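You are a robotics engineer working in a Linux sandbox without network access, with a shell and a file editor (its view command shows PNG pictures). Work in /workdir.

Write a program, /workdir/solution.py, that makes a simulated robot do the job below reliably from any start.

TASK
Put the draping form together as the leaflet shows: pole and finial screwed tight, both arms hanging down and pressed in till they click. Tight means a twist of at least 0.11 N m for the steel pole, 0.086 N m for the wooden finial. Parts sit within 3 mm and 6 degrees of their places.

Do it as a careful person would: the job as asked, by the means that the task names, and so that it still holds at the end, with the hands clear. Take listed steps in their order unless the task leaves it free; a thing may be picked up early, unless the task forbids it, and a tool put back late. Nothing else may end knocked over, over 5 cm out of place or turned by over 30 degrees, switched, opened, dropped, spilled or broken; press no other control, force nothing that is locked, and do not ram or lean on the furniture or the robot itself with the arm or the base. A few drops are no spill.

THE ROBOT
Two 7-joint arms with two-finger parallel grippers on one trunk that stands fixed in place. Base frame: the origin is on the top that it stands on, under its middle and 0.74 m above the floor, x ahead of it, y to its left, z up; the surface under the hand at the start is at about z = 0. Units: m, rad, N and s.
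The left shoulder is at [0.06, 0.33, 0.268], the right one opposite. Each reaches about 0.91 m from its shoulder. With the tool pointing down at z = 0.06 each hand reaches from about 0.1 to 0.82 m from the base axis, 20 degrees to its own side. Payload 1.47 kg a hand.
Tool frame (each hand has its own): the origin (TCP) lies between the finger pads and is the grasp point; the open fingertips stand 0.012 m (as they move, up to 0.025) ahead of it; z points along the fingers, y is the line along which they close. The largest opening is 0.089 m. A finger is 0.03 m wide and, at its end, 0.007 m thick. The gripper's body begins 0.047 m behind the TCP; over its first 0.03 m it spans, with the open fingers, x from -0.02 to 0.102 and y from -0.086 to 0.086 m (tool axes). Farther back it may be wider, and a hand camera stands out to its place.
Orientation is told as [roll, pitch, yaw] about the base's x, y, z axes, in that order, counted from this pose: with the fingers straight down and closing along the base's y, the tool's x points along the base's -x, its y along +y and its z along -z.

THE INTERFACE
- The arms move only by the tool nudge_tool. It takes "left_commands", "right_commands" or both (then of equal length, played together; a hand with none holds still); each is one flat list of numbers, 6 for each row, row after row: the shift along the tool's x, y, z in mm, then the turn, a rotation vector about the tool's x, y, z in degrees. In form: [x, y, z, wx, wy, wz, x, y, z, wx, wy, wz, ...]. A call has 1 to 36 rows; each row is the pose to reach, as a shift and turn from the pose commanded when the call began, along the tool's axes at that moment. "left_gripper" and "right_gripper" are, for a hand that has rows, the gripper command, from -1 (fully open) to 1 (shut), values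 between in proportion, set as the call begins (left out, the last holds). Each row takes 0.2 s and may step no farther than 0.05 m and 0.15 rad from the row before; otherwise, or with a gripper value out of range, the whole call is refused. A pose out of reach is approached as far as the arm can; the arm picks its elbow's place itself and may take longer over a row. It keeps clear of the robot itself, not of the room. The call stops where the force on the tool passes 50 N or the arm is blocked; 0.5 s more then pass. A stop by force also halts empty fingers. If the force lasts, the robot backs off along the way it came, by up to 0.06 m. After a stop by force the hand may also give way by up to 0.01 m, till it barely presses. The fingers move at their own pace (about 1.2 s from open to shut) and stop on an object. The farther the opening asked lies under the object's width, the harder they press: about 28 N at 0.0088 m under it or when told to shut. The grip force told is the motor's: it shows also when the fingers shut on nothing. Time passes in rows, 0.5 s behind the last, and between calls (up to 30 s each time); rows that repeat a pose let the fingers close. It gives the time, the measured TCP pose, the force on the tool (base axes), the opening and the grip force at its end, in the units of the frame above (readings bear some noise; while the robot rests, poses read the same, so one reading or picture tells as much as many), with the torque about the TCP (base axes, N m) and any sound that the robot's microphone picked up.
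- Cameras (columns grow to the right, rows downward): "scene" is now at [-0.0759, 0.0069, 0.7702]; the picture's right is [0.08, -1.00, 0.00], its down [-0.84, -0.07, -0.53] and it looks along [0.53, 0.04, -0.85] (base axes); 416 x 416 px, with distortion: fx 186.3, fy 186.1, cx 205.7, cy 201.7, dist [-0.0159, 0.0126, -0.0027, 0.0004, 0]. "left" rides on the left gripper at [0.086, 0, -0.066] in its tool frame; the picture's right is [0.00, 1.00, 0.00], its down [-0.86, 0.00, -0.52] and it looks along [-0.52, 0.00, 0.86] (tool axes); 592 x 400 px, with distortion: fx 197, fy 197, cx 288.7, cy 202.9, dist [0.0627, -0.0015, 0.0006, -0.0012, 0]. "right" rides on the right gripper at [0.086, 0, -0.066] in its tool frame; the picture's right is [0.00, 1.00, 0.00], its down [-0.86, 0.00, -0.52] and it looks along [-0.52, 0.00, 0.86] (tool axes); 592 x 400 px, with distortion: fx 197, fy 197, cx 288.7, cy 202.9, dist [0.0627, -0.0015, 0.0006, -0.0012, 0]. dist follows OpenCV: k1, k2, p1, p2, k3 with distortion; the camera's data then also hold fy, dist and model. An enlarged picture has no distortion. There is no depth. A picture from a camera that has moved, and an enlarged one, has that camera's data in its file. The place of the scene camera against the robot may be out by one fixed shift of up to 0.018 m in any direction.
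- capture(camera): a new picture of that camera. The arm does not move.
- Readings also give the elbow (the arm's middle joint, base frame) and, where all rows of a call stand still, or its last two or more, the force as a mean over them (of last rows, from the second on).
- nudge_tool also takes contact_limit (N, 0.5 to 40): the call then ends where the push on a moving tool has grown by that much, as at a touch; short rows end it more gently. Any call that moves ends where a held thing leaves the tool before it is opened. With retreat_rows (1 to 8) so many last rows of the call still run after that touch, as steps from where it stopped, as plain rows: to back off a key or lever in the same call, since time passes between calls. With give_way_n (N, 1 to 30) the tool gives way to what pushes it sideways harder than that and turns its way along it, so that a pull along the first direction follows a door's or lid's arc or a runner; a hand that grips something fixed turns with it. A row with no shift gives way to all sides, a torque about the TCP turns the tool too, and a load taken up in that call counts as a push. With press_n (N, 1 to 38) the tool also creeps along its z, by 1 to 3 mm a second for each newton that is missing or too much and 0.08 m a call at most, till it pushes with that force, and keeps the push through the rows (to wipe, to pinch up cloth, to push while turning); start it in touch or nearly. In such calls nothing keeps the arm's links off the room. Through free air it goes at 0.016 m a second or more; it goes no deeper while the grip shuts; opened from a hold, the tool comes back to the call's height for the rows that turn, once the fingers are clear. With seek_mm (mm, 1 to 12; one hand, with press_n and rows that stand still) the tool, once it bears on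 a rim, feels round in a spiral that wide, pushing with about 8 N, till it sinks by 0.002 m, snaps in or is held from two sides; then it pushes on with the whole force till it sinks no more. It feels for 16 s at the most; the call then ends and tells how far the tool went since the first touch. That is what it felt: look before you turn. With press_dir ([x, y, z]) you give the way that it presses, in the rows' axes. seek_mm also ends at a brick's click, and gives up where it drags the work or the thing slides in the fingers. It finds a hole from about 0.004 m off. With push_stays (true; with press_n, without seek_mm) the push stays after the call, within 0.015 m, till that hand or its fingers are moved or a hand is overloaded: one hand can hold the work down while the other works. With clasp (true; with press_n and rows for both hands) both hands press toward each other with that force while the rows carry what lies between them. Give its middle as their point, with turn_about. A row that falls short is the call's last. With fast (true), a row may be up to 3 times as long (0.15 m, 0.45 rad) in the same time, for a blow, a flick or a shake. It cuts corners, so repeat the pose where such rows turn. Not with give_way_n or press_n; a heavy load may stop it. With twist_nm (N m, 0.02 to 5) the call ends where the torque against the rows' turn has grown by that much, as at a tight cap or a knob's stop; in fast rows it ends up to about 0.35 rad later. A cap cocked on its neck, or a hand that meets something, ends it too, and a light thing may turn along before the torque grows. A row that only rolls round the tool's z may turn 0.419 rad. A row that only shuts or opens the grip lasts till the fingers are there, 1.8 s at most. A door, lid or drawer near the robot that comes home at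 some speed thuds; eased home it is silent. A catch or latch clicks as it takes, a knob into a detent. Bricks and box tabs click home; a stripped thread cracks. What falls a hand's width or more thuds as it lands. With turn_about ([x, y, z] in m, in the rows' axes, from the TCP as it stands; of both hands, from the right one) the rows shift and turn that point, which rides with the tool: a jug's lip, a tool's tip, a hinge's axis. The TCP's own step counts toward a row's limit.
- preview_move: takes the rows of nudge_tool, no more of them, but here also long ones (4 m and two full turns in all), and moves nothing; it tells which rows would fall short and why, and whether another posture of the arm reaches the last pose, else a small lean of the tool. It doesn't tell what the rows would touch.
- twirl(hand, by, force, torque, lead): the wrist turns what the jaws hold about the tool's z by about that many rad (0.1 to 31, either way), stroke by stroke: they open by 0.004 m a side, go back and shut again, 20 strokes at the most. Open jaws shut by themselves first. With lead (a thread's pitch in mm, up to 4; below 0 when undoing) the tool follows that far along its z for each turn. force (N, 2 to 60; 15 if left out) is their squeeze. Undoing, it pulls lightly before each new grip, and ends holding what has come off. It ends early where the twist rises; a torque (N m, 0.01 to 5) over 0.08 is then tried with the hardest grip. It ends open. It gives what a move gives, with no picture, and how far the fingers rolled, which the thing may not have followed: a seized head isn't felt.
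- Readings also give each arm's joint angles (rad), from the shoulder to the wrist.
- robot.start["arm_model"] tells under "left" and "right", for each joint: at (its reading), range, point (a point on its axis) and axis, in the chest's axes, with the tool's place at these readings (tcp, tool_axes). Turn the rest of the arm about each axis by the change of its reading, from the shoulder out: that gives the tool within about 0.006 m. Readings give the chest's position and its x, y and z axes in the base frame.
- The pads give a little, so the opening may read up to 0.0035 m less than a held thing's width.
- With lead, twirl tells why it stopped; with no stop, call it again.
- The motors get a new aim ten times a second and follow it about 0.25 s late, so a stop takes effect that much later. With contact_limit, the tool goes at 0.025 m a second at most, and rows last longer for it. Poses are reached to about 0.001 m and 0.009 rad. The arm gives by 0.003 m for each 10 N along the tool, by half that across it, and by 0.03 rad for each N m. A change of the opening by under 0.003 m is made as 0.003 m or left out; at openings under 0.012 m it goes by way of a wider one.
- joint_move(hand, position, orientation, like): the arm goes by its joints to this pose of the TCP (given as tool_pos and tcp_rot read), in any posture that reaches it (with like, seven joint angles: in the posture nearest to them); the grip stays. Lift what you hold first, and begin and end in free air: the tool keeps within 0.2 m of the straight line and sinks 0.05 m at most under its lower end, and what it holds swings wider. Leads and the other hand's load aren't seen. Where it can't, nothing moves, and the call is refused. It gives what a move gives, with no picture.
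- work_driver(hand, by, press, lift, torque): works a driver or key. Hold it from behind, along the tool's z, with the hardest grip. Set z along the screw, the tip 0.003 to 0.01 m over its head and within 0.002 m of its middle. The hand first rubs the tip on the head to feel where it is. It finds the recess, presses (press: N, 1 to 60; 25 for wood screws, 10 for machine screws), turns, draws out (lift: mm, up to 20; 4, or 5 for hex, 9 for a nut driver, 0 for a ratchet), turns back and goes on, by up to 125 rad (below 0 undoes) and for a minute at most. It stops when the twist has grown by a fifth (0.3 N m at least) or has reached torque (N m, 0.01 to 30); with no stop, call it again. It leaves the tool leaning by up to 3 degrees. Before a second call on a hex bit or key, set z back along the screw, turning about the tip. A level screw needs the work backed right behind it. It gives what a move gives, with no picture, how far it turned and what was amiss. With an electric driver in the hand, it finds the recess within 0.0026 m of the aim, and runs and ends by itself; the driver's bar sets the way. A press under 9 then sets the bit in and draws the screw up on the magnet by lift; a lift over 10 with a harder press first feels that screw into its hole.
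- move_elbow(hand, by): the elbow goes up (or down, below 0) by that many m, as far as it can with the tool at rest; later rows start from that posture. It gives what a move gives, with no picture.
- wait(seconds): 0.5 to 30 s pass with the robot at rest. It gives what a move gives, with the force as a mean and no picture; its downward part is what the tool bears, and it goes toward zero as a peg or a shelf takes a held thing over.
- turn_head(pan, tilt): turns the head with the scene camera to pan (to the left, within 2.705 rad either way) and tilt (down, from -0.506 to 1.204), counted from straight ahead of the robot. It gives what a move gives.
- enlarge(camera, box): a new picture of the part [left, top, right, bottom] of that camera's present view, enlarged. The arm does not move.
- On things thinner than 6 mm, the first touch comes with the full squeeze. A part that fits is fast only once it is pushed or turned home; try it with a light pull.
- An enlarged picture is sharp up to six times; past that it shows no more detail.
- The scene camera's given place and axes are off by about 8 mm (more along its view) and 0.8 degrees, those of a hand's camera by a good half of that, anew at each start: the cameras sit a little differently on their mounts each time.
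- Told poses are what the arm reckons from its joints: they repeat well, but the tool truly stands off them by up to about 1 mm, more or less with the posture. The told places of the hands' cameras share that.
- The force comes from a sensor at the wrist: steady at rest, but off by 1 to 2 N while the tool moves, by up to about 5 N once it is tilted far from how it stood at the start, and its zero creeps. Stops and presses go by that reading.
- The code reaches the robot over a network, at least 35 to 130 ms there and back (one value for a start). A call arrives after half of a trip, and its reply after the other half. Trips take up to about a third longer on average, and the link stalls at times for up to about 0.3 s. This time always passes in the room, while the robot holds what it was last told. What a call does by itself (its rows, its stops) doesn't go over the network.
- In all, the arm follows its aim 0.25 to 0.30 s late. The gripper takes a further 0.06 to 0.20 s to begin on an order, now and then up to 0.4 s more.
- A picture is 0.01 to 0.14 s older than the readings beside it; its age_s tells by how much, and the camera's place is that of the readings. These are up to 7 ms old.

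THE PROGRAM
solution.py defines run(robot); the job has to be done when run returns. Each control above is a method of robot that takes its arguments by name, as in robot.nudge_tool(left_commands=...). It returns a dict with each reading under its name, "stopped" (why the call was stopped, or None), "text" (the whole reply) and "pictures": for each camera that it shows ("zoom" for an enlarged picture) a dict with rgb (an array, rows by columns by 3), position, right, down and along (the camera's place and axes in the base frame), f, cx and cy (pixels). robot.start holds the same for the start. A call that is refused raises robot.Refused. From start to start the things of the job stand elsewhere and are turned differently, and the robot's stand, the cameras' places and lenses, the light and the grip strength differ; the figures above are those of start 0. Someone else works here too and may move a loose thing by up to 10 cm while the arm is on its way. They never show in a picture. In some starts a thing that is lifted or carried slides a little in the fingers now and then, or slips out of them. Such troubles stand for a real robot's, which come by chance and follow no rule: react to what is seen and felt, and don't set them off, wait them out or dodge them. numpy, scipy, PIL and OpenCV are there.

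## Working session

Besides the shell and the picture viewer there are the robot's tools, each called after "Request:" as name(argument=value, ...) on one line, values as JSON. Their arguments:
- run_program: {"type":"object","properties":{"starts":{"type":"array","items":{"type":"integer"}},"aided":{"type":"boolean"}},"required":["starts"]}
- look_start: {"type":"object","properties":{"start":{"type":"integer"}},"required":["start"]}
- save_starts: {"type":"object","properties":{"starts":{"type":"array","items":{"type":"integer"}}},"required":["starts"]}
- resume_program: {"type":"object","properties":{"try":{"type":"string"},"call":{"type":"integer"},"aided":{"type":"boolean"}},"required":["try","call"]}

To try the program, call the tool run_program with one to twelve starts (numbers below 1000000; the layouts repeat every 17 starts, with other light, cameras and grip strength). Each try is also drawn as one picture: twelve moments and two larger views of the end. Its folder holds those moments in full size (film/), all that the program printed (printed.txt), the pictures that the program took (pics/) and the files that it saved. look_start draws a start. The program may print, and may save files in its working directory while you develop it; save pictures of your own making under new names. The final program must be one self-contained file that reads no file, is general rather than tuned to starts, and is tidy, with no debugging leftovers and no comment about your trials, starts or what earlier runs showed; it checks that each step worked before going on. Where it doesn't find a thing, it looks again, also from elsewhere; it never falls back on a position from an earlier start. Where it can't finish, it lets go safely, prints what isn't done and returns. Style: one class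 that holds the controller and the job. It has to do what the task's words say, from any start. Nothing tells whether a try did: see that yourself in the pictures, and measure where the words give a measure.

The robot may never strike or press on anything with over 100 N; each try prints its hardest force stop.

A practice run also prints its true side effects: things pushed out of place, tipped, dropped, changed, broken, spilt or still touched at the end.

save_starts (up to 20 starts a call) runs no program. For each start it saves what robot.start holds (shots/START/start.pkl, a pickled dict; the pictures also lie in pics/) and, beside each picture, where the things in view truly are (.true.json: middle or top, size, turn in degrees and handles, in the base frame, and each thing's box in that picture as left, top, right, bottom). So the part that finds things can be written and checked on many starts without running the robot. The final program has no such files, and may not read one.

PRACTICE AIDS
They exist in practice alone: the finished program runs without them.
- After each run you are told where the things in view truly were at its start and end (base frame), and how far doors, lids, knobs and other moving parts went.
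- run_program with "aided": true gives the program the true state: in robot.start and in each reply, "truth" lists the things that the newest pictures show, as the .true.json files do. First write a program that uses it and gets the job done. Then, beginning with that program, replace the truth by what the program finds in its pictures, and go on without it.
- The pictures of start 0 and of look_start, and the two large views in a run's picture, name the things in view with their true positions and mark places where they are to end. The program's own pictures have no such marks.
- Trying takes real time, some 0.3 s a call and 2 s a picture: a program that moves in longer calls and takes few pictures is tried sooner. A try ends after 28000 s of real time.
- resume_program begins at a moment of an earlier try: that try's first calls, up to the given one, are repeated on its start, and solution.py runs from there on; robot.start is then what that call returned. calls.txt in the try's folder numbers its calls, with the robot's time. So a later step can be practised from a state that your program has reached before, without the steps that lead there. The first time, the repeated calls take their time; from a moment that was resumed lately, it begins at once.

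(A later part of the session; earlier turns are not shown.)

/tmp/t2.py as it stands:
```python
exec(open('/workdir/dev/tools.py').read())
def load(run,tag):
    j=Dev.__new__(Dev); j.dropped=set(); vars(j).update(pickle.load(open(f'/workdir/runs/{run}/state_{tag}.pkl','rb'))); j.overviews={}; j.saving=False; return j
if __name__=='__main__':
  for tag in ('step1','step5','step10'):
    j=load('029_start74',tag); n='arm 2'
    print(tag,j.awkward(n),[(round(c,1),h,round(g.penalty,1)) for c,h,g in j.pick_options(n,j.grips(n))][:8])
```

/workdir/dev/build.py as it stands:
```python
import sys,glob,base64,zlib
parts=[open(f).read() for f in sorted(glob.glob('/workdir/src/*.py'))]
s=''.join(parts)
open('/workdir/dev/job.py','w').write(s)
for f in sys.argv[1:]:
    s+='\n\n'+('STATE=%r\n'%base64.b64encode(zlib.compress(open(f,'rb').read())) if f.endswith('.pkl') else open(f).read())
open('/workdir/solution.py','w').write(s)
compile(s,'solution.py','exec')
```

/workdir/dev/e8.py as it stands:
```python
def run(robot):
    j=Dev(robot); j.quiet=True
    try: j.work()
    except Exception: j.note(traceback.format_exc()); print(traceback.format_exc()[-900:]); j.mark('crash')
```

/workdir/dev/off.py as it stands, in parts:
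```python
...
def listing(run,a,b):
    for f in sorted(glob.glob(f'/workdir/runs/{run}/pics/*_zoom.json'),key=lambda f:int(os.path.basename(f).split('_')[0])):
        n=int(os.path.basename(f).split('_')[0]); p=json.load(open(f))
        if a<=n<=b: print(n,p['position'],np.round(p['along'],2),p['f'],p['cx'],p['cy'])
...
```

```bash
cd /workdir && cat src/80_run*; head -c 5000 runs/068_start131/calls.txt
```

```text
    # ---- The whole of it ----

    def look_at_stand(self):
        """Measures from two sides where the part of the form below the torso stands."""
        stand = {name: self.things[name] for name in self.form[:self.form.index('torso')]}
        guess = self.track(self.views_of(place(self.things['foot'], 0.05 * Z), 0.06, (15, 30)),
                           self.joint_guess(stand, (3, 3, .2, 0, 0, 0)))
        self.note('stand', guess.score, guess.count, (guess.pose - self.things['foot'])[:3, 3] / MM)
        if guess.score > 0.35:
            self.move_form(guess.pose)
            self.move_upper(shift((self.things['foot'][:3, 3] - self.pole_tip()) * (1, 1, 0)) @ self.things['torso'])

    def sway(self):
        """How far the finial stands aside from the axis of the foot."""
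        return (place(self.things['finial'], 0.02 * Z) - self.things['foot'][:3, 3]) * (1, 1, 0)

    def straighten(self):
        """The torso has play on its pole. Nipping the finial from two sides, right over the foot, sets it straight.

        Where it sinks back, it is set a little further over each time."""
        self.look_at_stand()
        hand = self.reach_finial(np.pi / 2)
        self.trim = np.clip(self.trim - 0.17 * self.sway(), -2.5 * MM, 2.5 * MM)
        middle = np.r_[self.things['foot'][:2, 3], self.tool(hand)[2, 3]] + self.trim
        for angle in (0, np.pi / 2):
            self.glide(hand, frame(middle, -Z, self.aims[hand][:3, 1]) @ turn(-Z * angle), rest=1)
            self.steer(hand, (0, 0, 0), middle)
            self.set_opening(hand, 0)
            self.rest(hand)
            self.set_opening(hand, 0.049)
        self.leave_finial(hand)
        self.note('straight', self.sway() / MM)
        if np.linalg.norm(self.sway()) > 2.3 * MM:
            raise Setback('the torso still leans')

    def back_off(self, hand):
        """Opens fingers that are shut on something they do not carry, and goes back to where the close work began."""
        self.aims[hand] = self.tool(hand)
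        if self.held[hand] is None and self.opening(hand) > 0.003 and self.now[hand + '_finger_force'] > 5:
            self.set_opening(hand, self.opening(hand) + PLAY)
        pose, posture = self.berths[hand]
        way = (pose - self.tool(hand))[:3, 3]
        if np.linalg.norm(way) > 0.003 and self.room(self.situation(hand), self.joints(hand)[None])[0] < 0:
            self.slide(hand, way, step=0.01, contact_limit=10)
        now, then = self.room(self.situation(hand), np.array([self.joints(hand), posture]))
        if now < min(then, 0) - 0.01 and np.linalg.norm((pose - self.tool(hand))[:3, 3]) < 0.02:
            self.swing(hand, posture, pose, False)

    def empty_hands(self, insist=False):
        """Sets all loads down; insisting, it does so by touch alone where it cannot by sight."""
        for hand in HANDS:
            try:
                if self.held[hand]:
                    self.put_down(hand, self.any_rest(self.held[hand][0]))
            except Setback:
                if not (insist and self.held[hand]):
                    raise
                self.back_off(hand)
                self.unload(hand)

    def persist(self, label, step, attempts=14):
        """Tries a step till it works, each time after a new look round; tells whether it did.

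        A refused call or any other fault is met like a setback, so that the hands are never left in the work."""
        self.shunned = {hand: [] for hand in HANDS}
        for attempt in range(attempts):
            try:
                if attempt:
                    for hand in HANDS:
                        self.back_off(hand)
                if attempt % 4 == 2:
                    self.hand_back()
                if attempt % 2 == 0:
                    self.empty_hands(insist=attempt >= 4)
                if step != self.survey:
                    self.refresh()
                step()
                return True
            except Exception as setback:
                print(f'{label}: {setback}')
                self.note('SETBACK', label, setback, '' if isinstance(setback, Setback) else '\n' + traceback.format_exc())
                self.mark(f'setback_{self.stage}_{attempt}')
        return False

    def work(self, first=0):
        steps = [('finding the parts', self.survey), ('making room', self.make_room),
                 ('screwing the pole on', self.screw_pole), ('tightening the pole', self.tighten_pole),
                 ('the pincushion', lambda: self.stack('ring')), ('the cage', lambda: self.stack('cage')),
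                 ('making room', self.make_room), ('the torso', lambda: self.stack('torso')),
                 ('the neck plate', lambda: self.stack('plate')), ('the finial', self.screw_finial),
                 ('the first arm', lambda: self.mount_arm('arm 1', SOCKETS[0])),
                 ('the second arm', lambda: self.mount_arm('arm 2', SOCKETS[1])),
                 ('setting the torso straight', self.straighten)]
        for index, (label, step) in list(enumerate(steps))[first:]:
            self.stage = index
            if not self.persist(label, step) and step != self.make_room:
                print('Not done: ' + ', '.join(label for label, _ in steps[index:]))
                break
            self.mark(f'step{index}')
        else:
            print('The draping form is put together.')
        self.withdraw()

    def withdraw(self):
        """Lets go of everything and takes both hands clear."""
        for action in (lambda: [self.back_off(hand) for hand in HANDS], self.empty_hands,
                       lambda: self.empty_hands(insist=True), lambda: [self.park(hand) for hand in HANDS]):
            try:
                action()
            except Exception as setback:
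                print(f'withdrawing: {setback}')
1 0.1 s capture
2 1.9 s nudge_tool
3 3.2 s nudge_tool
4 4.4 s turn_head
5 4.4 s capture
6 6.8 s joint_move
7 8.3 s joint_move
8 9.6 s joint_move
9 9.7 s capture
10 9.7 s enlarge
11 9.8 s enlarge
12 9.8 s enlarge
13 9.9 s enlarge
14 9.9 s enlarge
15 10.0 s enlarge
16 10.0 s enlarge
17 10.1 s enlarge
18 13.8 s joint_move
19 14.8 s nudge_tool
20 14.8 s enlarge
21 33.9 s joint_move
22 34.8 s nudge_tool
23 34.9 s enlarge
24 66.3 s joint_move
25 67.3 s nudge_tool
26 67.3 s enlarge
27 73.0 s joint_move
28 75.0 s joint_move
29 76.0 s nudge_tool
30 76.0 s enlarge
31 80.3 s joint_move
32 82.1 s joint_move
33 84.0 s joint_move
34 85.8 s joint_move
35 87.5 s joint_move
36 88.5 s nudge_tool
37 88.6 s enlarge
38 90.4 s joint_move
39 92.1 s joint_move
40 93.1 s nudge_tool
41 93.1 s enlarge
42 94.9 s joint_move
43 96.6 s joint_move
44 98.4 s joint_move
45 100.1 s joint_move
46 101.1 s nudge_tool
47 101.1 s enlarge
48 102.2 s joint_move
49 103.2 s nudge_tool
50 103.2 s enlarge
51 104.8 s joint_move
52 107.1 s joint_move
53 109.3 s joint_move
54 110.3 s nudge_tool
55 110.3 s enlarge
56 113.0 s joint_move
57 115.1 s joint_move
58 116.1 s nudge_tool
59 116.1 s enlarge
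60 117.7 s joint_move
61 118.6 s nudge_tool
62 118.7 s enlarge
63 119.5 s capture
64 122.4 s nudge_tool
65 123.2 s nudge_tool
66 124.3 s turn_head
67 124.3 s capture
68 126.4 s joint_move
69 128.4 s joint_move
70 128.4 s capture
71 128.5 s enlarge
72 128.6 s enlarge
73 128.6 s enlarge
74 128.6 s enlarge
75 128.7 s enlarge
76 128.7 s enlarge
77 128.8 s enlarge
78 128.8 s enlarge
79 131.3 s joint_move
80 132.3 s nudge_tool
81 132.3 s enlarge
82 143.5 s joint_move
83 144.5 s nudge_tool
84 144.6 s enlarge
85 147.6 s joint_move
86 148.6 s nudge_tool
87 148.6 s enlarge
88 150.9 s joint_move
89 152.9 s joint_move
90 153.9 s nudge_tool
91 153.9 s enlarge
92 156.2 s joint_move
93 158.4 s joint_move
94 159.3 s nudge_tool
95 159.4 s enlarge
96 160.5 s joint_move
97 161.5 s nudge_tool
98 161.6 s enlarge
99 164.1 s joint_move
100 166.4 s joint_move
101 167.4 s nudge_tool
102 167.4 s enlarge
103 169.8 s joint_move
104 172.1 s joint_move
105 173.1 s nudge_tool
106 173.1 s enlarge
107 174.7 s joint_move
108 176.3 s joint_move
109 177.9 s joint_move
110 179.5 s joint_move
111 180.5 s nudge_tool
112 180.5 s enlarge
113 183.0 s joint_move
114 184.5 s joint_move
115 186.1 s joint_move
116 188.3 s joint_move
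117 189.9 s joint_move
118 191.4 s joint_move
119 193.3 s joint_move
120 194.2 s nudge_tool
121 194.3 s enlarge
122 196.3 s joint_move
123 198.4 s joint_move
124 200.4 s joint_move
125 202.4 s joint_move
126 203.4 s nudge_tool
127 203.4 s enlarge
128 203.7 s capture
129 204.8 s nudge_tool
130 207.3 s nudge_tool
131 208.4 s turn_head
132 208.4 s capture
133 210.0 s joint_move
134 211.7 s joint_move
135 211.8 s capture
136 211.8 s enlarge
137 211.9 s enlarge
138 211.9 s enlarge
139 212.0 s enlarge
140 212.0 s enlarge
141 212.1 s enlarge
142 212.1 s enlarge
143 212.2 s enlarge
144 214.9 s joint_move
145 215.9 s nudge_tool
146 215.9 s enlarge
147 227.7 s joint_move
148 228.8 s nudge_tool
149 228.9 s enlarge
150 231.2 s joint_move
151 233.4 s joint_move
152 234.4 s nudge_tool
153 234.4 s enlarge
154 236.2 s joint_move
155 237.2 s nudge_tool
156 237.2 s enlarge
157 239.7 s joint_move
158 242.1 s joint_move
159 243.1 s nudge_tool
160 243.1 s enlarge
161 245.5 s joint_move
162 247.8 s joint_move
163 248.8 s nudge_tool
164 248.8 s enlarge
165 250.2 s joint_move
166 252.0 s joint_move
167 253.9 s joint_move
168 255.2 s joint_move
169 256.2 s nudge_tool
170 256.2 s enlarge
171 258.3 s joint_move
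172 260.0 s joint_move
173 261.9 s joint_move
174 264.0 s joint_move
175 265.8 s joint_move
176 267.8 s joint_move
177 269.0 s joint_move
178 270.0 s nudge_tool
179 270.0 s enlarge
180 271.5 s joint_move
181 272.5 s nudge_tool
182 272.5 s enlarge
183 272.8 s capture
184 273.8 s nudge_tool
185 276.4 s nudge_tool
186 277.5 s turn_head
187 277.5 s capture
188 279.6 s joint_move
189 281.4 s joint_move
190 281.4 s capture
191 281.5 s enlarge
192 281.5 s enlarge
193 281.6 s enlarge
194 281.6 s enlarge
195 281.7 s enlarge
196 281.7 s enlarge
197 281.8 s enlarge
198 281.8 s enlarge
199 284.3 s joint_move
200 285.3 s nudge_tool
201 285.4 s enlarge
202 296.0 s joint_move
203 297.0 s nudge_tool
204 297.0 s enlarge
205 299.4 s joint_move
206 300.3 s nudge_tool
207 300.4 s enlarge
208 302.8 s joint_move
209 305.0 s joint_move
210 306.0 s nudge_tool
211 306.1 s enlarge
212 307.1 s joint_move
213 308.1 s nudge_tool
214 308.1 s enlarge
215 310.6 s joint_move
216 313.0 s joint_move
217 314.0 s nudge_tool
218 314.1 s enlarge
219 316.5 s joint_move
220 318.8 s joint_move
221 319.8 s nudge_tool
222 319.8 s enlarge
223 321.4 s joint_move
224 323.8 s joint_move
225 325.5 s joint_move
226 326.5 s nudge_tool
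227 326.5 s enlarge
228 328.6 s joint_move
229 330.3 s joint_move
230 331.9 s joint_move
231 334.5 s joint_move
232 337.0 s joint_move
233 338.6 s joint_move
234 340.8 s joint_move
235 341.8 s nudge_tool
236 341.8 s en
```

View /workdir/runs/068_start131/film.png

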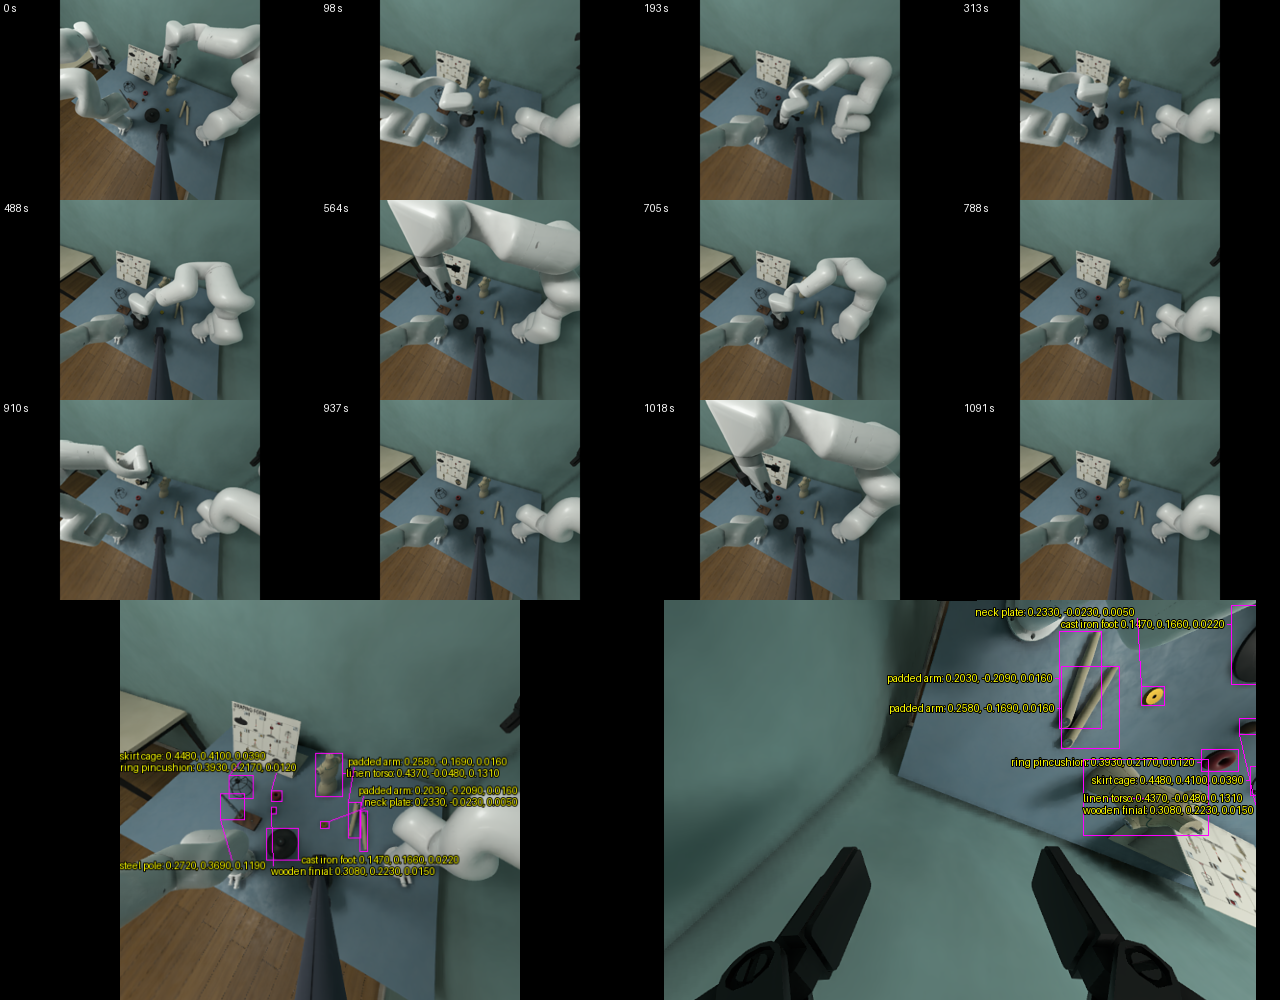

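```bash
cd /workdir && grep -n "def " src/30_vision* src/20_robot* | head -100; sed -n '/def lookouts/,$p' src/30_vision*
```

```text
src/30_vision.py:3:    def view_of(self, camera, picture):
src/30_vision.py:15:    def robot_balls(self, camera):
src/30_vision.py:21:    def capture(self, camera):
src/30_vision.py:25:    def eye(self, view):
src/30_vision.py:29:    def pixels(lens, points):
src/30_vision.py:33:    def zoom(self, camera, points, margin=0.008):
src/30_vision.py:47:    def panorama(self, camera, points, scale):
src/30_vision.py:71:    def hidden(points, triangles, slack=0.8 * MM):
src/30_vision.py:81:    def behind_robot(self, view, points):
src/30_vision.py:88:    def outline(self, view, skin, pose, screens=(), spacing=5):
src/30_vision.py:112:    def slopes(view, blur):
src/30_vision.py:120:    def contrast(self, view, spots, normals, blur):
src/30_vision.py:127:    def find_edges(self, view, spots, normals, reach):
src/30_vision.py:139:    def screens(self, view, without=()):
src/30_vision.py:155:    def guess(self, name, pose, spread, hand=None, pivot=None):
src/30_vision.py:164:    def joint_guess(self, things, spread):
src/30_vision.py:172:    def fit(self, views, guesses, reaches=(14, 8, 4, 2.5), camera=None):
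src/30_vision.py:183:        def unpack(state):
src/30_vision.py:192:        def misses(state):
src/30_vision.py:230:    def best_fit(self, views, guesses, reaches=(20, 14, 8, 4, 2.5)):
src/30_vision.py:236:    def track(self, views, guess):
src/30_vision.py:251:    def support(guess):
src/30_vision.py:254:    def best_roll(self, views, guess, lead):
src/30_vision.py:263:    def polish(self, views, guess):
src/30_vision.py:278:    def lookouts(target, distances, elevations, azimuths, rolls=(0, np.pi)):
src/30_vision.py:290:    def obstruction(self, hand, tools, target, radius, ignoring=()):
src/30_vision.py:302:    def move_camera(self, hand, target, radius, lookouts, ignoring, penalties=0):
src/30_vision.py:311:    def look_at(self, hand, target, radius, *choices):
src/30_vision.py:315:    def look_from_near(self, target, size, margin, ignoring, across=None, elevations=(45, 60, 75)):
src/30_vision.py:330:    def calibrate(self, hand):
src/20_robot.py:3:    def call(self, control, **arguments):
src/20_robot.py:14:    def tool(self, hand):
src/20_robot.py:19:    def joints(self, hand):
src/20_robot.py:22:    def opening(self, hand):
src/20_robot.py:25:    def force(self, hand):
src/20_robot.py:28:    def nudge(self, hand, rows, **options):
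src/20_robot.py:39:    def aim_at(self, hand, pose):
src/20_robot.py:46:    def glide(self, hand, goal, step=0.02, rest=0, **options):
src/20_robot.py:57:    def slide(self, hand, offset, **options):
src/20_robot.py:61:    def slide_both(self, offsets):
src/20_robot.py:70:    def rest(self, hand):
src/20_robot.py:73:    def steer(self, hand, point, target, slack=0.5 * MM):
src/20_robot.py:81:    def set_opening(self, hand, width):
src/20_robot.py:87:    def read_arm(self, hand):
src/20_robot.py:110:    def links(self, hand, postures):
src/20_robot.py:122:    def solve(self, hand, goals, postures, rounds):
src/20_robot.py:147:    def seeds(self, hand, goals, count):
src/20_robot.py:159:    def hand_balls(self, opening, load=None):
src/20_robot.py:174:    def arm_balls(self, hand, postures, hand_balls):
src/20_robot.py:182:    def standing_balls(self, hand, posture=None, balls=None):
src/20_robot.py:189:    def scenery(self, things=None):
src/20_robot.py:205:    def distances(points, scenery):
src/20_robot.py:215:    def situation(self, hand, opening=None, load='as now', touching=(), things=None, other='as now'):
src/20_robot.py:228:    def column(self, hand):
src/20_robot.py:232:    def hand_room(self, situation, tools):
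src/20_robot.py:242:    def gaps(first, second):
src/20_robot.py:246:    def room(self, situation, postures):
src/20_robot.py:266:    def rate(self, hand, tracks, situations, tries=14):
src/20_robot.py:305:    def lean(self, hand, postures):
src/20_robot.py:312:    def levelled(self, hand, postures):
src/20_robot.py:321:    def find_path(self, situation, start, goal):
src/20_robot.py:327:        def free_part(first, second):
src/20_robot.py:337:        def trace(tree, index):
src/20_robot.py:340:        def grow(tree, target, longest):
src/20_robot.py:372:    def legs(self, hand, first, second):
src/20_robot.py:385:    def travel(self, hand, posture, goal=None):
src/20_robot.py:396:    def swing(self, hand, posture, pose, insist):
src/20_robot.py:410:    def arrived(self, hand, posture, reply):
src/20_robot.py:419:    def go_to_best(self, hand, tracks, situations, penalties=0):
src/20_robot.py:429:    def track_balls(self, hand, tracks, situations, penalties=0, tries=28):
src/20_robot.py:440:    def approach(self, hand, tracks, situations, penalties=0):
    def lookouts(target, distances, elevations, azimuths, rolls=(0, np.pi)):
        """Tool poses from which the hand's camera faces the target."""
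        poses = []
        for distance in distances:
            for elevation in elevations:
                for azimuth in azimuths:
                    along = heading(azimuth) * np.cos(elevation) - Z * np.sin(elevation)
                    up = heading(azimuth) * np.sin(elevation) + Z * np.cos(elevation)
                    camera = frame(target - distance * along, along, up)
                    poses += [camera @ turn(Z * roll) @ inverse(HAND_CAMERA) for roll in rolls]
        return np.array(poses)

    def obstruction(self, hand, tools, target, radius, ignoring=()):
        """For each tool pose, how much stands between the hand's camera and a ball round the target."""
        eyes = (tools @ HAND_CAMERA)[:, :3, 3]
        shares = np.linspace(0.05, 0.97, 20)
        points = eyes[:, None] + shares[:, None] * (target - eyes)[:, None]
        scenery = self.scenery()
        clear = self.distances(points, scenery)[:, :, ~np.isin(scenery.names, ('table', 'unseen', *ignoring))].min(axis=2)
        balls = self.hand_balls(self.opening(OTHER[hand]))[0]
        centres, radii, _ = self.arm_balls(OTHER[hand], self.joints(OTHER[hand])[None], balls)
        clear = np.minimum(clear, (self.gaps(points, centres[0]) - radii).min(axis=2))
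        return np.where(clear.min(axis=1) > 0, np.maximum(1 - clear / (radius * shares), 0).sum(axis=1), np.inf)

    def move_camera(self, hand, target, radius, lookouts, ignoring, penalties=0):
        """Takes the hand's camera to the best of the lookouts; tells whether any was within reach."""
        penalties = penalties + 8 * self.obstruction(hand, lookouts, target, min(radius / 2, 0.03), ignoring)
        lookouts, penalties = lookouts[np.isfinite(penalties)], penalties[np.isfinite(penalties)]
        if not len(lookouts) or self.go_to_best(hand, lookouts[:, None], [self.situation(hand)], penalties) is None:
            return False
        self.rest(hand)
        return True

    def look_at(self, hand, target, radius, *choices):
        """The hand's picture of a target from the best of some lookouts, or None."""
        return self.zoom(hand, target, radius) if self.move_camera(hand, target, radius, *choices) else None

    def look_from_near(self, target, size, margin, ignoring, across=None, elevations=(45, 60, 75)):
        """A free hand's picture of a target, or None; with across, from about a quarter turn round from that view."""
        lookouts = self.lookouts(target, (size + 0.17, size + 0.25, size + 0.36), np.array(elevations) * DEG, AROUND)
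        eyes = lookouts @ HAND_CAMERA
        penalties = 8 * np.linalg.norm(eyes[:, :3, 3] - target, axis=1)
        if across is not None:
            penalties += 8 * (eyes[:, :3, 2] @ across.told[:3, 2]) ** 2
        for hand in sorted(HANDS, key=lambda hand: np.linalg.norm(self.arms[hand].points[0] - target)):
            if self.held[hand] is None:
                self.park(OTHER[hand])
                view = self.look_at(hand, target, size + margin, lookouts, ignoring, penalties)
                if view is not None:
                    return view
        return None

    def calibrate(self, hand):
        """Finds how the hand's camera really sits on its mount, from pictures of the foot all round."""
        self.park(OTHER[hand])
        target, views = place(self.things['foot'], (0, 0, .02)), []
        for distance, elevation, azimuth in ((.24, 65, 0), (.24, 65, 90), (.24, 65, 180), (.24, 65, 270),
                                             (.19, 30, 300), (.19, 30, 60), (.15, 50, 180)):
            lookouts = self.lookouts(target, [distance], [elevation * DEG, (elevation + 12) * DEG],
                                     (azimuth + np.arange(-40, 41, 10)) * DEG, rolls=[0])
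            views.append(self.look_at(hand, target, .08, lookouts, ['foot']))
        views = [view for view in views if view is not None]
        self.mounts[hand] = np.eye(4)
        foot = self.guess('foot', self.things['foot'], (8, 8, .2, 0, 0, 0))
        self.fit(views, [foot], (40, 30, 20, 14, 8, 4, 2.5), camera=hand)
        self.note('calibrated', hand, len(views), foot.score, foot.pose[:3, 3], self.mounts[hand][:3, 3] / MM, rotation_vector(self.mounts[hand]) / DEG)
        if foot.score < 0.6 or len(views) < 3:
            self.mounts[hand] = np.eye(4)
            raise Setback(f'the {hand} camera could not be checked against the foot')
        self.things['foot'] = foot.pose
```

```bash
cd /workdir && cat dev/off.py; ls runs/068_start131/pics | head -120 | tr '\n' ' '
```

```text
exec(open('/tmp/t2.py').read().split("if __name__")[0])
import json,glob,os
j=load('051_start109','step3'); j.quiet=True; j.things={}; j.held=dict(left=None,right=None); j.mounts={k:np.eye(4) for k in j.mounts}; j.dropped=set()
def pic(run,n,cam,opening=.089,kind='zoom'):
    b=f'/workdir/runs/{run}/pics/{int(n):03d}_{kind}'
    p=json.load(open(b+'.json')); p['rgb']=cv2.imread(b+'.png')[:,:,::-1].copy()
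    v=j.view_of(cam,p); v.balls=[np.array([(0,0,-5.)]),np.array([.01])]; v.tools={h:shift(0,0,-5) for h in HANDS}
    v.openings[cam]=opening
    return v
def listing(run,a,b):
    for f in sorted(glob.glob(f'/workdir/runs/{run}/pics/*_zoom.json'),key=lambda f:int(os.path.basename(f).split('_')[0])):
        n=int(os.path.basename(f).split('_')[0]); p=json.load(open(f))
        if a<=n<=b: print(n,p['position'],np.round(p['along'],2),p['f'],p['cx'],p['cy'])
def handpic(run,n,cam,opening=.089):
    v=pic(run,n,cam,opening); v.tools[cam]=v.told@inverse(HAND_CAMERA); return v
def cal(run,cam,ns,xy):
    V=[handpic(run,n,cam) for n in ns]; g=j.guess('foot',shift(*xy,0),(8,8,.2,0,0,0)); j.fit(V,[g],(40,30,20,14,8,4,2.5),camera=cam)
    print('cal',cam,round(g.score,2),g.pose[:3,3],j.mounts[cam][:3,3]/MM,rotation_vector(j.mounts[cam])/DEG)
000_left.json 000_left.png 000_right.json 000_right.png 000_scene.json 000_scene.png 001_scene.json 001_scene.png 005_scene.json 005_scene.png 010_scene.json 010_scene.png 011_zoom.json 011_zoom.png 012_zoom.json 012_zoom.png 013_zoom.json 013_zoom.png 014_zoom.json 014_zoom.png 015_zoom.json 015_zoom.png 016_zoom.json 016_zoom.png 017_zoom.json 017_zoom.png 018_zoom.json 018_zoom.png 022_zoom.json 022_zoom.png 026_zoom.json 026_zoom.png 030_zoom.json 030_zoom.png 035_zoom.json 035_zoom.png 044_zoom.json 044_zoom.png 049_zoom.json 049_zoom.png 056_zoom.json 056_zoom.png 059_zoom.json 059_zoom.png 066_zoom.json 066_zoom.png 070_zoom.json 070_zoom.png 074_zoom.json 074_zoom.png 075_scene.json 075_scene.png 079_scene.json 079_scene.png 082_scene.json 082_scene.png 083_zoom.json 083_zoom.png 084_zoom.json 084_zoom.png 085_zoom.json 085_zoom.png 086_zoom.json 086_zoom.png 087_zoom.json 087_zoom.png 088_zoom.json 088_zoom.png 089_zoom.json 089_zoom.png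 090_zoom.json 090_zoom.png 093_zoom.json 093_zoom.png 097_zoom.json 097_zoom.png 100_zoom.json 100_zoom.png 105_zoom.json 105_zoom.png 109_zoom.json 109_zoom.png 113_zoom.json 113_zoom.png 117_zoom.json 117_zoom.png 122_zoom.json 122_zoom.png 128_zoom.json 128_zoom.png 139_zoom.json 139_zoom.png 145_zoom.json 145_zoom.png 146_scene.json 146_scene.png 150_scene.json 150_scene.png 153_scene.json 153_scene.png 154_zoom.json 154_zoom.png 155_zoom.json 155_zoom.png 156_zoom.json 156_zoom.png 157_zoom.json 157_zoom.png 158_zoom.json 158_zoom.png 159_zoom.json 159_zoom.png 160_zoom.json 160_zoom.png 161_zoom.json 161_zoom.png 164_zoom.json 164_zoom.png 168_zoom.json 168_zoom.png 
```

```bash
cd /workdir && python3 dev/build.py dev/devbase.py dev/e8.py >/dev/null; cat > dev/t30.py <<'EOF'
exec(open('dev/off.py').read())
listing('068_start131',19,146)
EOF
python3 - < dev/t30.py; sed -n 1,110p src/30_vision*
```

```text
22 [0.4006, 0.2371, 0.4499] [-0.43 -0.25 -0.87] 653.3 297.7 197.6
26 [0.3954, 0.1932, 0.4228] [-0.41 -0.24 -0.88] 389.5 294.7 200.3
30 [0.2734, -0.2788, 0.5188] [-0.14  0.24 -0.96] 437.4 294.6 199.3
35 [0.4388, -0.286, 0.5383] [ 0.02  0.07 -1.  ] 437.4 296.7 199.3
44 [0.1239, 0.1376, 0.2541] [ 0.19 -0.11 -0.97] 603.9 296.0 197.6
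49 [0.1062, 0.0305, 0.2371] [ 0.27  0.32 -0.91] 603.9 297.6 200.7
56 [0.2156, 0.1457, 0.2538] [-0.18 -0.15 -0.97] 603.9 294.5 200.7
59 [0.2077, 0.1522, 0.2541] [-0.14 -0.17 -0.98] 599.2 296.0 199.1
66 [0.0384, 0.1588, 0.1461] [ 0.7  -0.26 -0.67] 478.6 295.7 199.3
70 [0.2014, -0.0534, 0.1141] [-0.15  0.85 -0.5 ] 478.6 295.7 199.3
74 [0.2468, 0.0463, 0.1332] [-0.49  0.42 -0.76] 378.8 296.4 200.3
83 [-0.0751, -0.0001, 0.7707] [ 0.54 -0.   -0.84] 537.8 618.1 266.0
84 [-0.0751, -0.0001, 0.7707] [ 0.54 -0.   -0.84] 535.8 616.7 139.6
85 [-0.0751, -0.0001, 0.7707] [ 0.54 -0.   -0.84] 537.4 343.0 266.1
86 [-0.0751, -0.0001, 0.7707] [ 0.54 -0.   -0.84] 536.2 342.8 139.4
87 [-0.0751, -0.0001, 0.7707] [ 0.54 -0.   -0.84] 538.1 62.1 266.1
88 [-0.0751, -0.0001, 0.7707] [ 0.54 -0.   -0.84] 536.8 62.4 139.6
89 [-0.0751, -0.0001, 0.7707] [ 0.54 -0.   -0.84] 538.1 -215.0 265.9
90 [-0.0751, -0.0001, 0.7707] [ 0.54 -0.   -0.84] 536.5 -213.9 139.5
93 [0.4026, 0.2319, 0.4501] [-0.48 -0.13 -0.87] 647.8 297.7 199.2
97 [0.4195, 0.2071, 0.4766] [-0.41 -0.23 -0.88] 437.4 294.6 199.3
100 [0.4295, 0.1392, 0.4759] [-0.33  0.33 -0.88] 434.9 294.6 200.4
105 [0.1024, 0.1897, 0.254] [ 0.19 -0.11 -0.97] 603.9 296.0 197.6
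109 [0.2022, 0.0737, 0.2375] [-0.21  0.36 -0.91] 599.2 296.0 199.1
113 [0.2297, 0.0957, 0.2373] [-0.32  0.27 -0.91] 603.9 294.5 197.6
117 [0.1154, 0.2049, 0.2535] [ 0.14 -0.17 -0.97] 599.2 296.0 199.1
122 [0.1798, -0.0014, 0.1139] [-0.15  0.85 -0.5 ] 478.6 295.7 199.3
128 [0.2427, 0.1955, 0.1342] [-0.6  -0.22 -0.77] 380.5 296.5 199.4
139 [0.12, 0.0262, 0.1468] [ 0.13  0.73 -0.67] 478.6 294.6 199.3
145 [0.2284, 0.1174, 0.135] [-0.55  0.32 -0.77] 380.6 293.8 201.2
    # ---- Pictures ----

    def view_of(self, camera, picture):
        """A picture without distortion, with the camera's pose and the state of both hands."""
        fx, fy = picture['f'], picture.get('fy', picture['f'])
        lens = np.array([[fx, 0, picture['cx']], [0, fy, picture['cy']], [0, 0, 1]])
        rgb = np.asarray(picture['rgb'])
        if picture.get('dist') is not None:
            rgb = cv2.undistort(rgb, lens, np.array(picture['dist'], float))
        return SimpleNamespace(
            camera=camera, rgb=rgb, lens=lens, told=frame(picture['position'], picture['along'], picture['down']),
            tools={hand: self.tool(hand) for hand in HANDS}, openings={hand: self.opening(hand) for hand in HANDS},
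            balls=self.robot_balls(camera))

    def robot_balls(self, camera):
        """Centres and radii of the balls round as much of the robot as can block this camera's view."""
        balls = [self.standing_balls(hand, balls=HAND_BALLS[:0 if hand == camera else None]) for hand in HANDS]
        balls.append((np.array([(0, 0, .04), (.03, 0, .09), (-.01, 0, .14)]), np.array([.058, .045, .04])))
        return [np.concatenate(field) for field in zip(*balls)]

    def capture(self, camera):
        self.lenses[camera] = self.call('capture', camera=camera)['pictures'][camera]
        return self.view_of(camera, self.lenses[camera])

    def eye(self, view):
        return view.told @ self.mounts[view.camera]

    @staticmethod
    def pixels(lens, points):
        """Where points given in the camera's frame appear."""
        return (points @ lens.T)[..., :2] / np.maximum(points[..., 2:], 1e-4)

    def zoom(self, camera, points, margin=0.008):
        """An enlarged picture that holds these points."""
        start = self.lenses[camera]
        told = (frame(start['position'], start['along'], start['down']) if camera == 'scene'
                else self.tool(camera) @ HAND_CAMERA)
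        seen = place(inverse(told @ self.mounts[camera]), np.reshape(points, (-1, 3)))
        spots = start['f'] * seen[:, :2] / np.maximum(seen[:, 2:], 0.01) + (start['cx'], start['cy'])
        size = np.array(np.shape(start['rgb'])[1::-1])
        span = np.ptp(spots, axis=0) + 2 * margin * start['f'] / max(seen[:, 2].mean(), 0.05)
        half = size * np.clip((span / size).max(), 1 / 6, 0.9) / 2
        middle = np.clip((spots.min(axis=0) + spots.max(axis=0)) / 2, half, size - half)
        corners = np.rint(np.r_[middle - half, middle + half]).astype(int).tolist()
        return self.view_of(camera, self.call('enlarge', camera=camera, box=corners)['pictures']['zoom'])

    def panorama(self, camera, points, scale):
        """A picture that holds these points, enlarged by the scale and pieced together from as many tiles as that takes."""
        whole = self.capture(camera)
        size = np.array(whole.rgb.shape[1::-1])
        spots = self.pixels(whole.lens, place(inverse(self.eye(whole)), points))
        low, high = np.clip([spots.min(axis=0), spots.max(axis=0)], 0, size).astype(int)
        lens = np.diag([scale, scale, 1.0]) @ (whole.lens - np.outer((*low, 0), Z))
        canvas = tuple(((high - low) * scale).astype(int).tolist())
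        rgb = cv2.warpPerspective(whole.rgb, lens @ inverse(whole.lens), canvas)
        tile = (size / scale).astype(int)
        counts = np.ceil((high - low) / (tile - 3)).astype(int)
        for left in np.linspace(low[0], high[0] - tile[0], counts[0]):
            for top in np.linspace(low[1], high[1] - tile[1], counts[1]):
                corner = np.clip((left, top), 0, size - tile).astype(int)
                piece = self.view_of(camera, self.call(
                    'enlarge', camera=camera, box=np.r_[corner, corner + tile].tolist())['pictures']['zoom'])
                warp = lens @ whole.told[:3, :3].T @ piece.told[:3, :3] @ inverse(piece.lens)
                cv2.warpPerspective(piece.rgb, warp, canvas, rgb, borderMode=cv2.BORDER_TRANSPARENT)
        whole.rgb, whole.lens = rgb, lens
        return whole

    # ---- Fitting shapes to pictures ----

    @staticmethod
    def hidden(points, triangles, slack=0.8 * MM):
        """Which points, given in the camera's frame, lie behind one of the triangles."""
        first, second, third = triangles.transpose(1, 0, 2)
        sides = np.stack([np.cross(first, second), np.cross(second, third), np.cross(third, first)])
        volume = (sides[0] * third).sum(axis=1)
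        sides, volume = sides[:, volume < -1e-14], volume[volume < -1e-14]
        ranges = np.linalg.norm(points, axis=1, keepdims=True)
        shares = (points / ranges) @ sides.transpose(0, 2, 1)
        return ((shares.max(axis=0) < 0) & (shares.sum(axis=0) * (ranges - slack) < volume)).any(axis=1)

    def behind_robot(self, view, points):
        """Which points, given in the camera's frame, lie behind the robot's arms."""
        centres = place(inverse(self.eye(view)), view.balls[0])
        ranges = np.linalg.norm(points, axis=1, keepdims=True)
        along = (points / ranges) @ centres.T
        return (((centres ** 2).sum(axis=1) - along ** 2 < view.balls[1] ** 2) & (along > 0) & (along < ranges)).any(axis=1)

    def outline(self, view, skin, pose, screens=(), spacing=5):
        """Points along the visible edges of a skin whose pose is given in the camera's frame.

        Gives the edge and the share along it for each point, and the edge's normal in the picture."""
        edges = skin.edges
        sight = place(inverse(pose), np.zeros(3)) - edges[:, :2].mean(axis=1)
        facing = np.einsum('eka,ea->ek', edges[:, 2:], unit(sight))
        ends = place(pose, edges[:, :2])
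        chosen = np.flatnonzero(((facing[:, 0] * facing[:, 1] < 0) | (skin.sharp & (facing.min(axis=1) > 0.12)))
                                & (ends[:, :, 2].min(axis=1) > 0.02))
        spots = self.pixels(view.lens, ends[chosen])
        lengths = np.minimum(np.linalg.norm(spots[:, 1] - spots[:, 0], axis=1), 2000)
        marks = np.arange(spacing / 2, lengths.sum(), spacing)
        index = np.searchsorted(np.cumsum(lengths), marks)
        edge, share = chosen[index], 1 - (np.cumsum(lengths)[index] - marks) / lengths[index]
        normals = unit(spots[index, 1] - spots[index, 0])[:, ::-1] * (1, -1)
        points = ends[edge, 0] + share[:, None] * (ends[edge, 1] - ends[edge, 0])
        at = self.pixels(view.lens, points)
        keep = np.flatnonzero(((at > 4) & (at < np.array(view.rgb.shape[1::-1]) - 5)).all(axis=1))
        keep = keep[~self.hidden(points[keep], np.concatenate([place(pose, skin.triangles), *screens]))
                    & ~self.behind_robot(view, points[keep])]
        return edge[keep], share[keep], normals[keep]
```

```bash
cd /workdir && cat dev/x7.py; echo ------; cat dev/mk7.py; echo ------; cat dev/e8.py; echo -----; cat dev/devbase.py; echo ------; cat dev/build.py; echo -----; cat src/10_class*
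```

```text
def run(robot):
    j=Dev.restore(robot,STATE); j.cap=8; j.berths={h:(j.tool(h),j.joints(h)) for h in HANDS}; j.aims={h:j.tool(h) for h in HANDS}
    j.quiet=True; j.lenses['scene']=j.call('capture',camera='scene')['pictures']['scene']
    far=j.things['foot'][0,3]>.3
    keep=dict(j.things)
    if far: j.things.update(foot=shift(.345,.093,0),pole=shift(.345,.093,.03)); j.dropped={'ring'}
    j.align_head(); j.locate([n for n in THINGS if n not in j.form]); j.things.update(keep)
    j.part(4 if far else 3,5 if far else 4)
------
exec(open('dev/off.py').read())
for s,xy,L,R,now in ((125,(.176,.084),(39,44,49,52,59,65,68),(77,85,88,93,96,101,105),(.188,.090)),(126,(.35,.102),(37,41,45,49,53,58,61),(70,78,81,85,88,92,97),(.348,.102))):
    j.mounts={k:np.eye(4) for k in j.mounts}; j.things={}
    cal(f'062_start{s}','left',L,xy); cal(f'062_start{s}','right',R,xy)
    st=pickle.load(open(f'shots/{s}/start.pkl','rb'))
    k=DrapingFormJob(SimpleNamespace(start=st)); k.mounts=j.mounts; k.find_table(k.view_of('scene',st['pictures']['scene']))
    k.things={'foot':shift(*now,0),'pole':shift(*now,.03)}; k.form=['foot','pole']
    d={a:b for a,b in vars(k).items() if a not in('robot','overviews')}
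    for p in d['lenses'].values(): p['rgb']=np.zeros_like(p['rgb'])
    pickle.dump(d,open(f'/tmp/st{s}.pkl','wb'))
------
def run(robot):
    j=Dev(robot); j.quiet=True
    try: j.work()
    except Exception: j.note(traceback.format_exc()); print(traceback.format_exc()[-900:]); j.mark('crash')
-----
import pickle, time, base64, zlib, traceback
np.set_printoptions(precision=4, suppress=True, linewidth=160)
NAMES={'cast iron foot':'foot','ring pincushion':'ring','skirt cage':'cage','linen torso':'torso','neck plate':'plate','steel pole':'pole','wooden finial':'finial','padded arm':'arm','draping form leaflet':'leaflet','peg block':'block'}
LYING_ARM = frame((-.005, -.0764, .0237), (-.499, -.019, .866), (.867, 0, .499))
def bright(rgb): return np.ascontiguousarray((255*(rgb[:,:,::-1]/255.)**.7).astype(np.uint8))
def draw(j,view,guesses,label='',sc=1):
    im=bright(view.rgb)
    if sc!=1: im=cv2.resize(im,None,fx=sc,fy=sc,interpolation=cv2.INTER_CUBIC)
    P=[inverse(j.eye(view))@(view.tools[g.hand]@g.pose if g.hand else g.pose) for g in guesses]
    B=[place(p,g.skin.triangles) for p,g in zip(P,guesses)]
    for k,(g,p) in enumerate(zip(guesses,P)):
        e,s,n=j.outline(view,g.skin,p,B[:k]+B[k+1:]+j.screens(view,[n for q in guesses for n in q.names]))
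        E=g.skin.edges[e]; uv=j.pixels(view.lens,place(p,E[:,0]+s[:,None]*(E[:,1]-E[:,0])))
        for u in (uv+.5)*sc-.5: cv2.circle(im,tuple(np.rint(u*16).astype(int)),10,[(0,0,255),(0,255,0),(255,0,255)][k%3],-1,cv2.LINE_AA,4)
    cv2.putText(im,label,(3,14),0,.45,(0,255,255),1)
    return im
def fmt(x):
    if isinstance(x,np.ndarray): return '['+' '.join('%.4g'%v for v in np.round(x,4).ravel() if 1)+']' if np.abs(x).max()<1.0 else '['+' '.join('%.2f'%v for v in x.ravel())+']'
    if isinstance(x,(float,np.floating)): return '%.4g'%x
    return str(x)
class Dev(DrapingFormJob):
    calls=0; fits=0; saving=True; quiet=False
    def note(self,*w):
        if not w: return
        line='[%.0f #%d c%.0f] '%(self.now['time_s'],self.calls,time.process_time())+' '.join(fmt(x) for x in w)
        if self.saving: open('log.txt','a').write(line+'\n')
        if not self.quiet: print(line)
    def call(self,control,**a):
        r=super().call(control,**a); self.calls+=1
        if self.saving: open('replies.txt','a').write('#%d %s %s\n%s\n'%(self.calls,control,{k:v for k,v in a.items() if 'commands' not in k},r['text']))
        return r
    def fit(self,views,guesses,*a,**k):
        super().fit(views,guesses,*a,**k)
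        if self.saving and not self.searching:
            self.fits+=1
            for i,v in enumerate(views):
                cv2.imwrite('fit_%04d_%03d_%d.jpg'%(self.calls,self.fits,i),draw(self,v,guesses,'#%d '%self.calls+' '.join('%s %.2f'%(g.names[0],g.score) for g in guesses)))
    searching=False
    def best_fit(self,views,guesses,*a,**k):
        s,self.searching=self.searching,True
        try: g=super().best_fit(views,guesses,*a,**k)
        finally: self.searching=s
        if self.saving and not s:
            self.fits+=1; cv2.imwrite('fit_%04d_%03d_b.jpg'%(self.calls,self.fits),draw(self,views[0],[g],'#%d best %s %.2f'%(self.calls,g.names[0],g.score)))
        return g
    def record(self,v):
        if self.saving:
            w={k:x for k,x in vars(v).items() if k not in('rgb','tints','slopes')}; w['jpg']=cv2.imencode('.jpg',v.rgb,[cv2.IMWRITE_JPEG_QUALITY,96,cv2.IMWRITE_JPEG_SAMPLING_FACTOR,cv2.IMWRITE_JPEG_SAMPLING_FACTOR_444])[1]
            pickle.dump((w,{k:x for k,x in vars(self).items() if k in('things','mounts','held','now','form','table','walls','arms','lost')}),open('rec_%04d.pkl'%self.calls,'wb'))
        return v
    def zoom(self,*a,**k): return self.record(super().zoom(*a,**k))
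    def panorama(self,*a,**k): return self.record(super().panorama(*a,**k))
    def search(self,view,name,*a,**k):
        self.searching=True
        try: G=super().search(view,name,*a,**k)
        finally: self.searching=False
        if self.saving:
            self.fits+=1; cv2.imwrite('fit_%04d_%03d_s.jpg'%(self.calls,self.fits),draw(self,view,G[:1],'#%d search %s '%(self.calls,name)+' '.join('%.2f'%g.merit for g in G[:4])))
        return G
    def confirmed(self,view,name):
        self.searching=True
        try: return super().confirmed(view,name)
        finally: self.searching=False
    def mark(self,tag):
        self.note('MARK',tag)
        if self.saving: pickle.dump({k:v for k,v in vars(self).items() if k not in('robot','overviews','until')},open('state_%s.pkl'%tag,'wb'))
        if tag==self.until: raise StopIteration
    until=None
    def part(self,first,last=None):
        self.quiet=True; self.until='step%s'%last
        try: self.work(first)
        except StopIteration: print('reached',self.until)
        except Exception: self.note(traceback.format_exc()); print(traceback.format_exc()[-900:])
    @classmethod
    def restore(cls,robot,blob):
        j=cls.__new__(cls); j.dropped=set(); j.girths=dict(left=.005,right=.005); vars(j).update(pickle.loads(zlib.decompress(base64.b64decode(blob)))); j.robot=robot; j.overviews={}
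        j.now.update({k:v for k,v in robot.start.items() if k!='pictures'}); return j
    def load_truth(self):
        k=0
        for t in self.now['truth']:
            n=NAMES[t['name']]
            if n=='arm': k+=1; n='arm %d'%k
            z=t['foot_top_z'][0] if n=='pole' else t['centre'][2] if n=='finial' else 0
            self.things[n]=shift(t['centre'][0],t['centre'][1],z)@turn(Z*t['yaw']*DEG)@(LYING_ARM if n[:3]=='arm' else np.eye(4))
        L=self.things['leaflet']
        self.walls=[box((-2,.13,0),(2,1,2),L),box((.9,-2,0),(2,2,2),L)]
    def from_truth(self,name):
        self.capture('scene')
        t=[t for t in self.now['truth'] if NAMES[t['name']]==name][0]
        self.things[name]=shift(t['centre'][0],t['centre'][1],0)@turn(Z*t['yaw']*DEG)
        if name=='finial':
            c=np.array(t['centre']); h='left' if c[1]>self.things['foot'][1,3] else 'right'; self.park(OTHER[h])
            vs=[self.look_at(h,c,.035,self.lookouts(c,[.2],[60*DEG,75*DEG],AROUND),[name])]; G=[]; s=self.saving; self.saving=False
            for a in AROUND[::2]:
                T=self.resting(name,turn(Z*a)@turn(Y*t['tilt']*DEG),c); G.append(self.guess(name,T,(4,4,.5,3,3,15),pivot=shift(c))); self.fit(vs,G[-1:],(30,20,14,8,4,2.5))
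            self.saving=s; g=max(G,key=lambda g:g.score); self.note('finial',g.score,g.pose[:3,2]); self.things[name]=g.pose
    cap=14
    def persist(self,label,step,attempts=14): return super().persist(label,step,self.cap)
------
import sys,glob,base64,zlib
parts=[open(f).read() for f in sorted(glob.glob('/workdir/src/*.py'))]
s=''.join(parts)
open('/workdir/dev/job.py','w').write(s)
for f in sys.argv[1:]:
    s+='\n\n'+('STATE=%r\n'%base64.b64encode(zlib.compress(open(f,'rb').read())) if f.endswith('.pkl') else open(f).read())
open('/workdir/solution.py','w').write(s)
compile(s,'solution.py','exec')
-----

class Setback(Exception):
    """A step did not work out as it should."""


class DrapingFormJob:
    """Sees, plans and moves both arms to put the draping form together."""

    def __init__(self, robot):
        self.robot = robot
        self.now = {key: value for key, value in robot.start.items() if key != 'pictures'}
        self.random = np.random.default_rng(0)
        self.arms = {hand: self.read_arm(hand) for hand in HANDS}
        self.aims = {hand: self.tool(hand) for hand in HANDS}
        self.mounts = {camera: np.eye(4) for camera in (*HANDS, 'scene')}
        self.lenses = dict(robot.start['pictures'])
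        self.things = {}
        self.form = ['foot']
        self.held = {hand: None for hand in HANDS}
        self.girths = {hand: 0.0 for hand in HANDS}
        self.table = np.eye(4)
        self.walls = []
        self.lost = set()
        self.dropped = set()
        self.overviews = {}
        self.hints = {hand: self.joints(hand) for hand in HANDS}
        self.pressing = None
        self.trim = np.zeros(3)
        self.berths = {hand: (self.tool(hand), self.joints(hand)) for hand in HANDS}
        self.shunned = {hand: [] for hand in HANDS}

    def note(self, *words):
        pass

    @staticmethod
    def kind(name):
        return PARTS[name.split()[0]]
```

Request:
save_starts(starts=[131])

```text
shots/131: start.pkl, pics/000_scene.true.json, pics/000_right.true.json, pics/000_left.true.json
```

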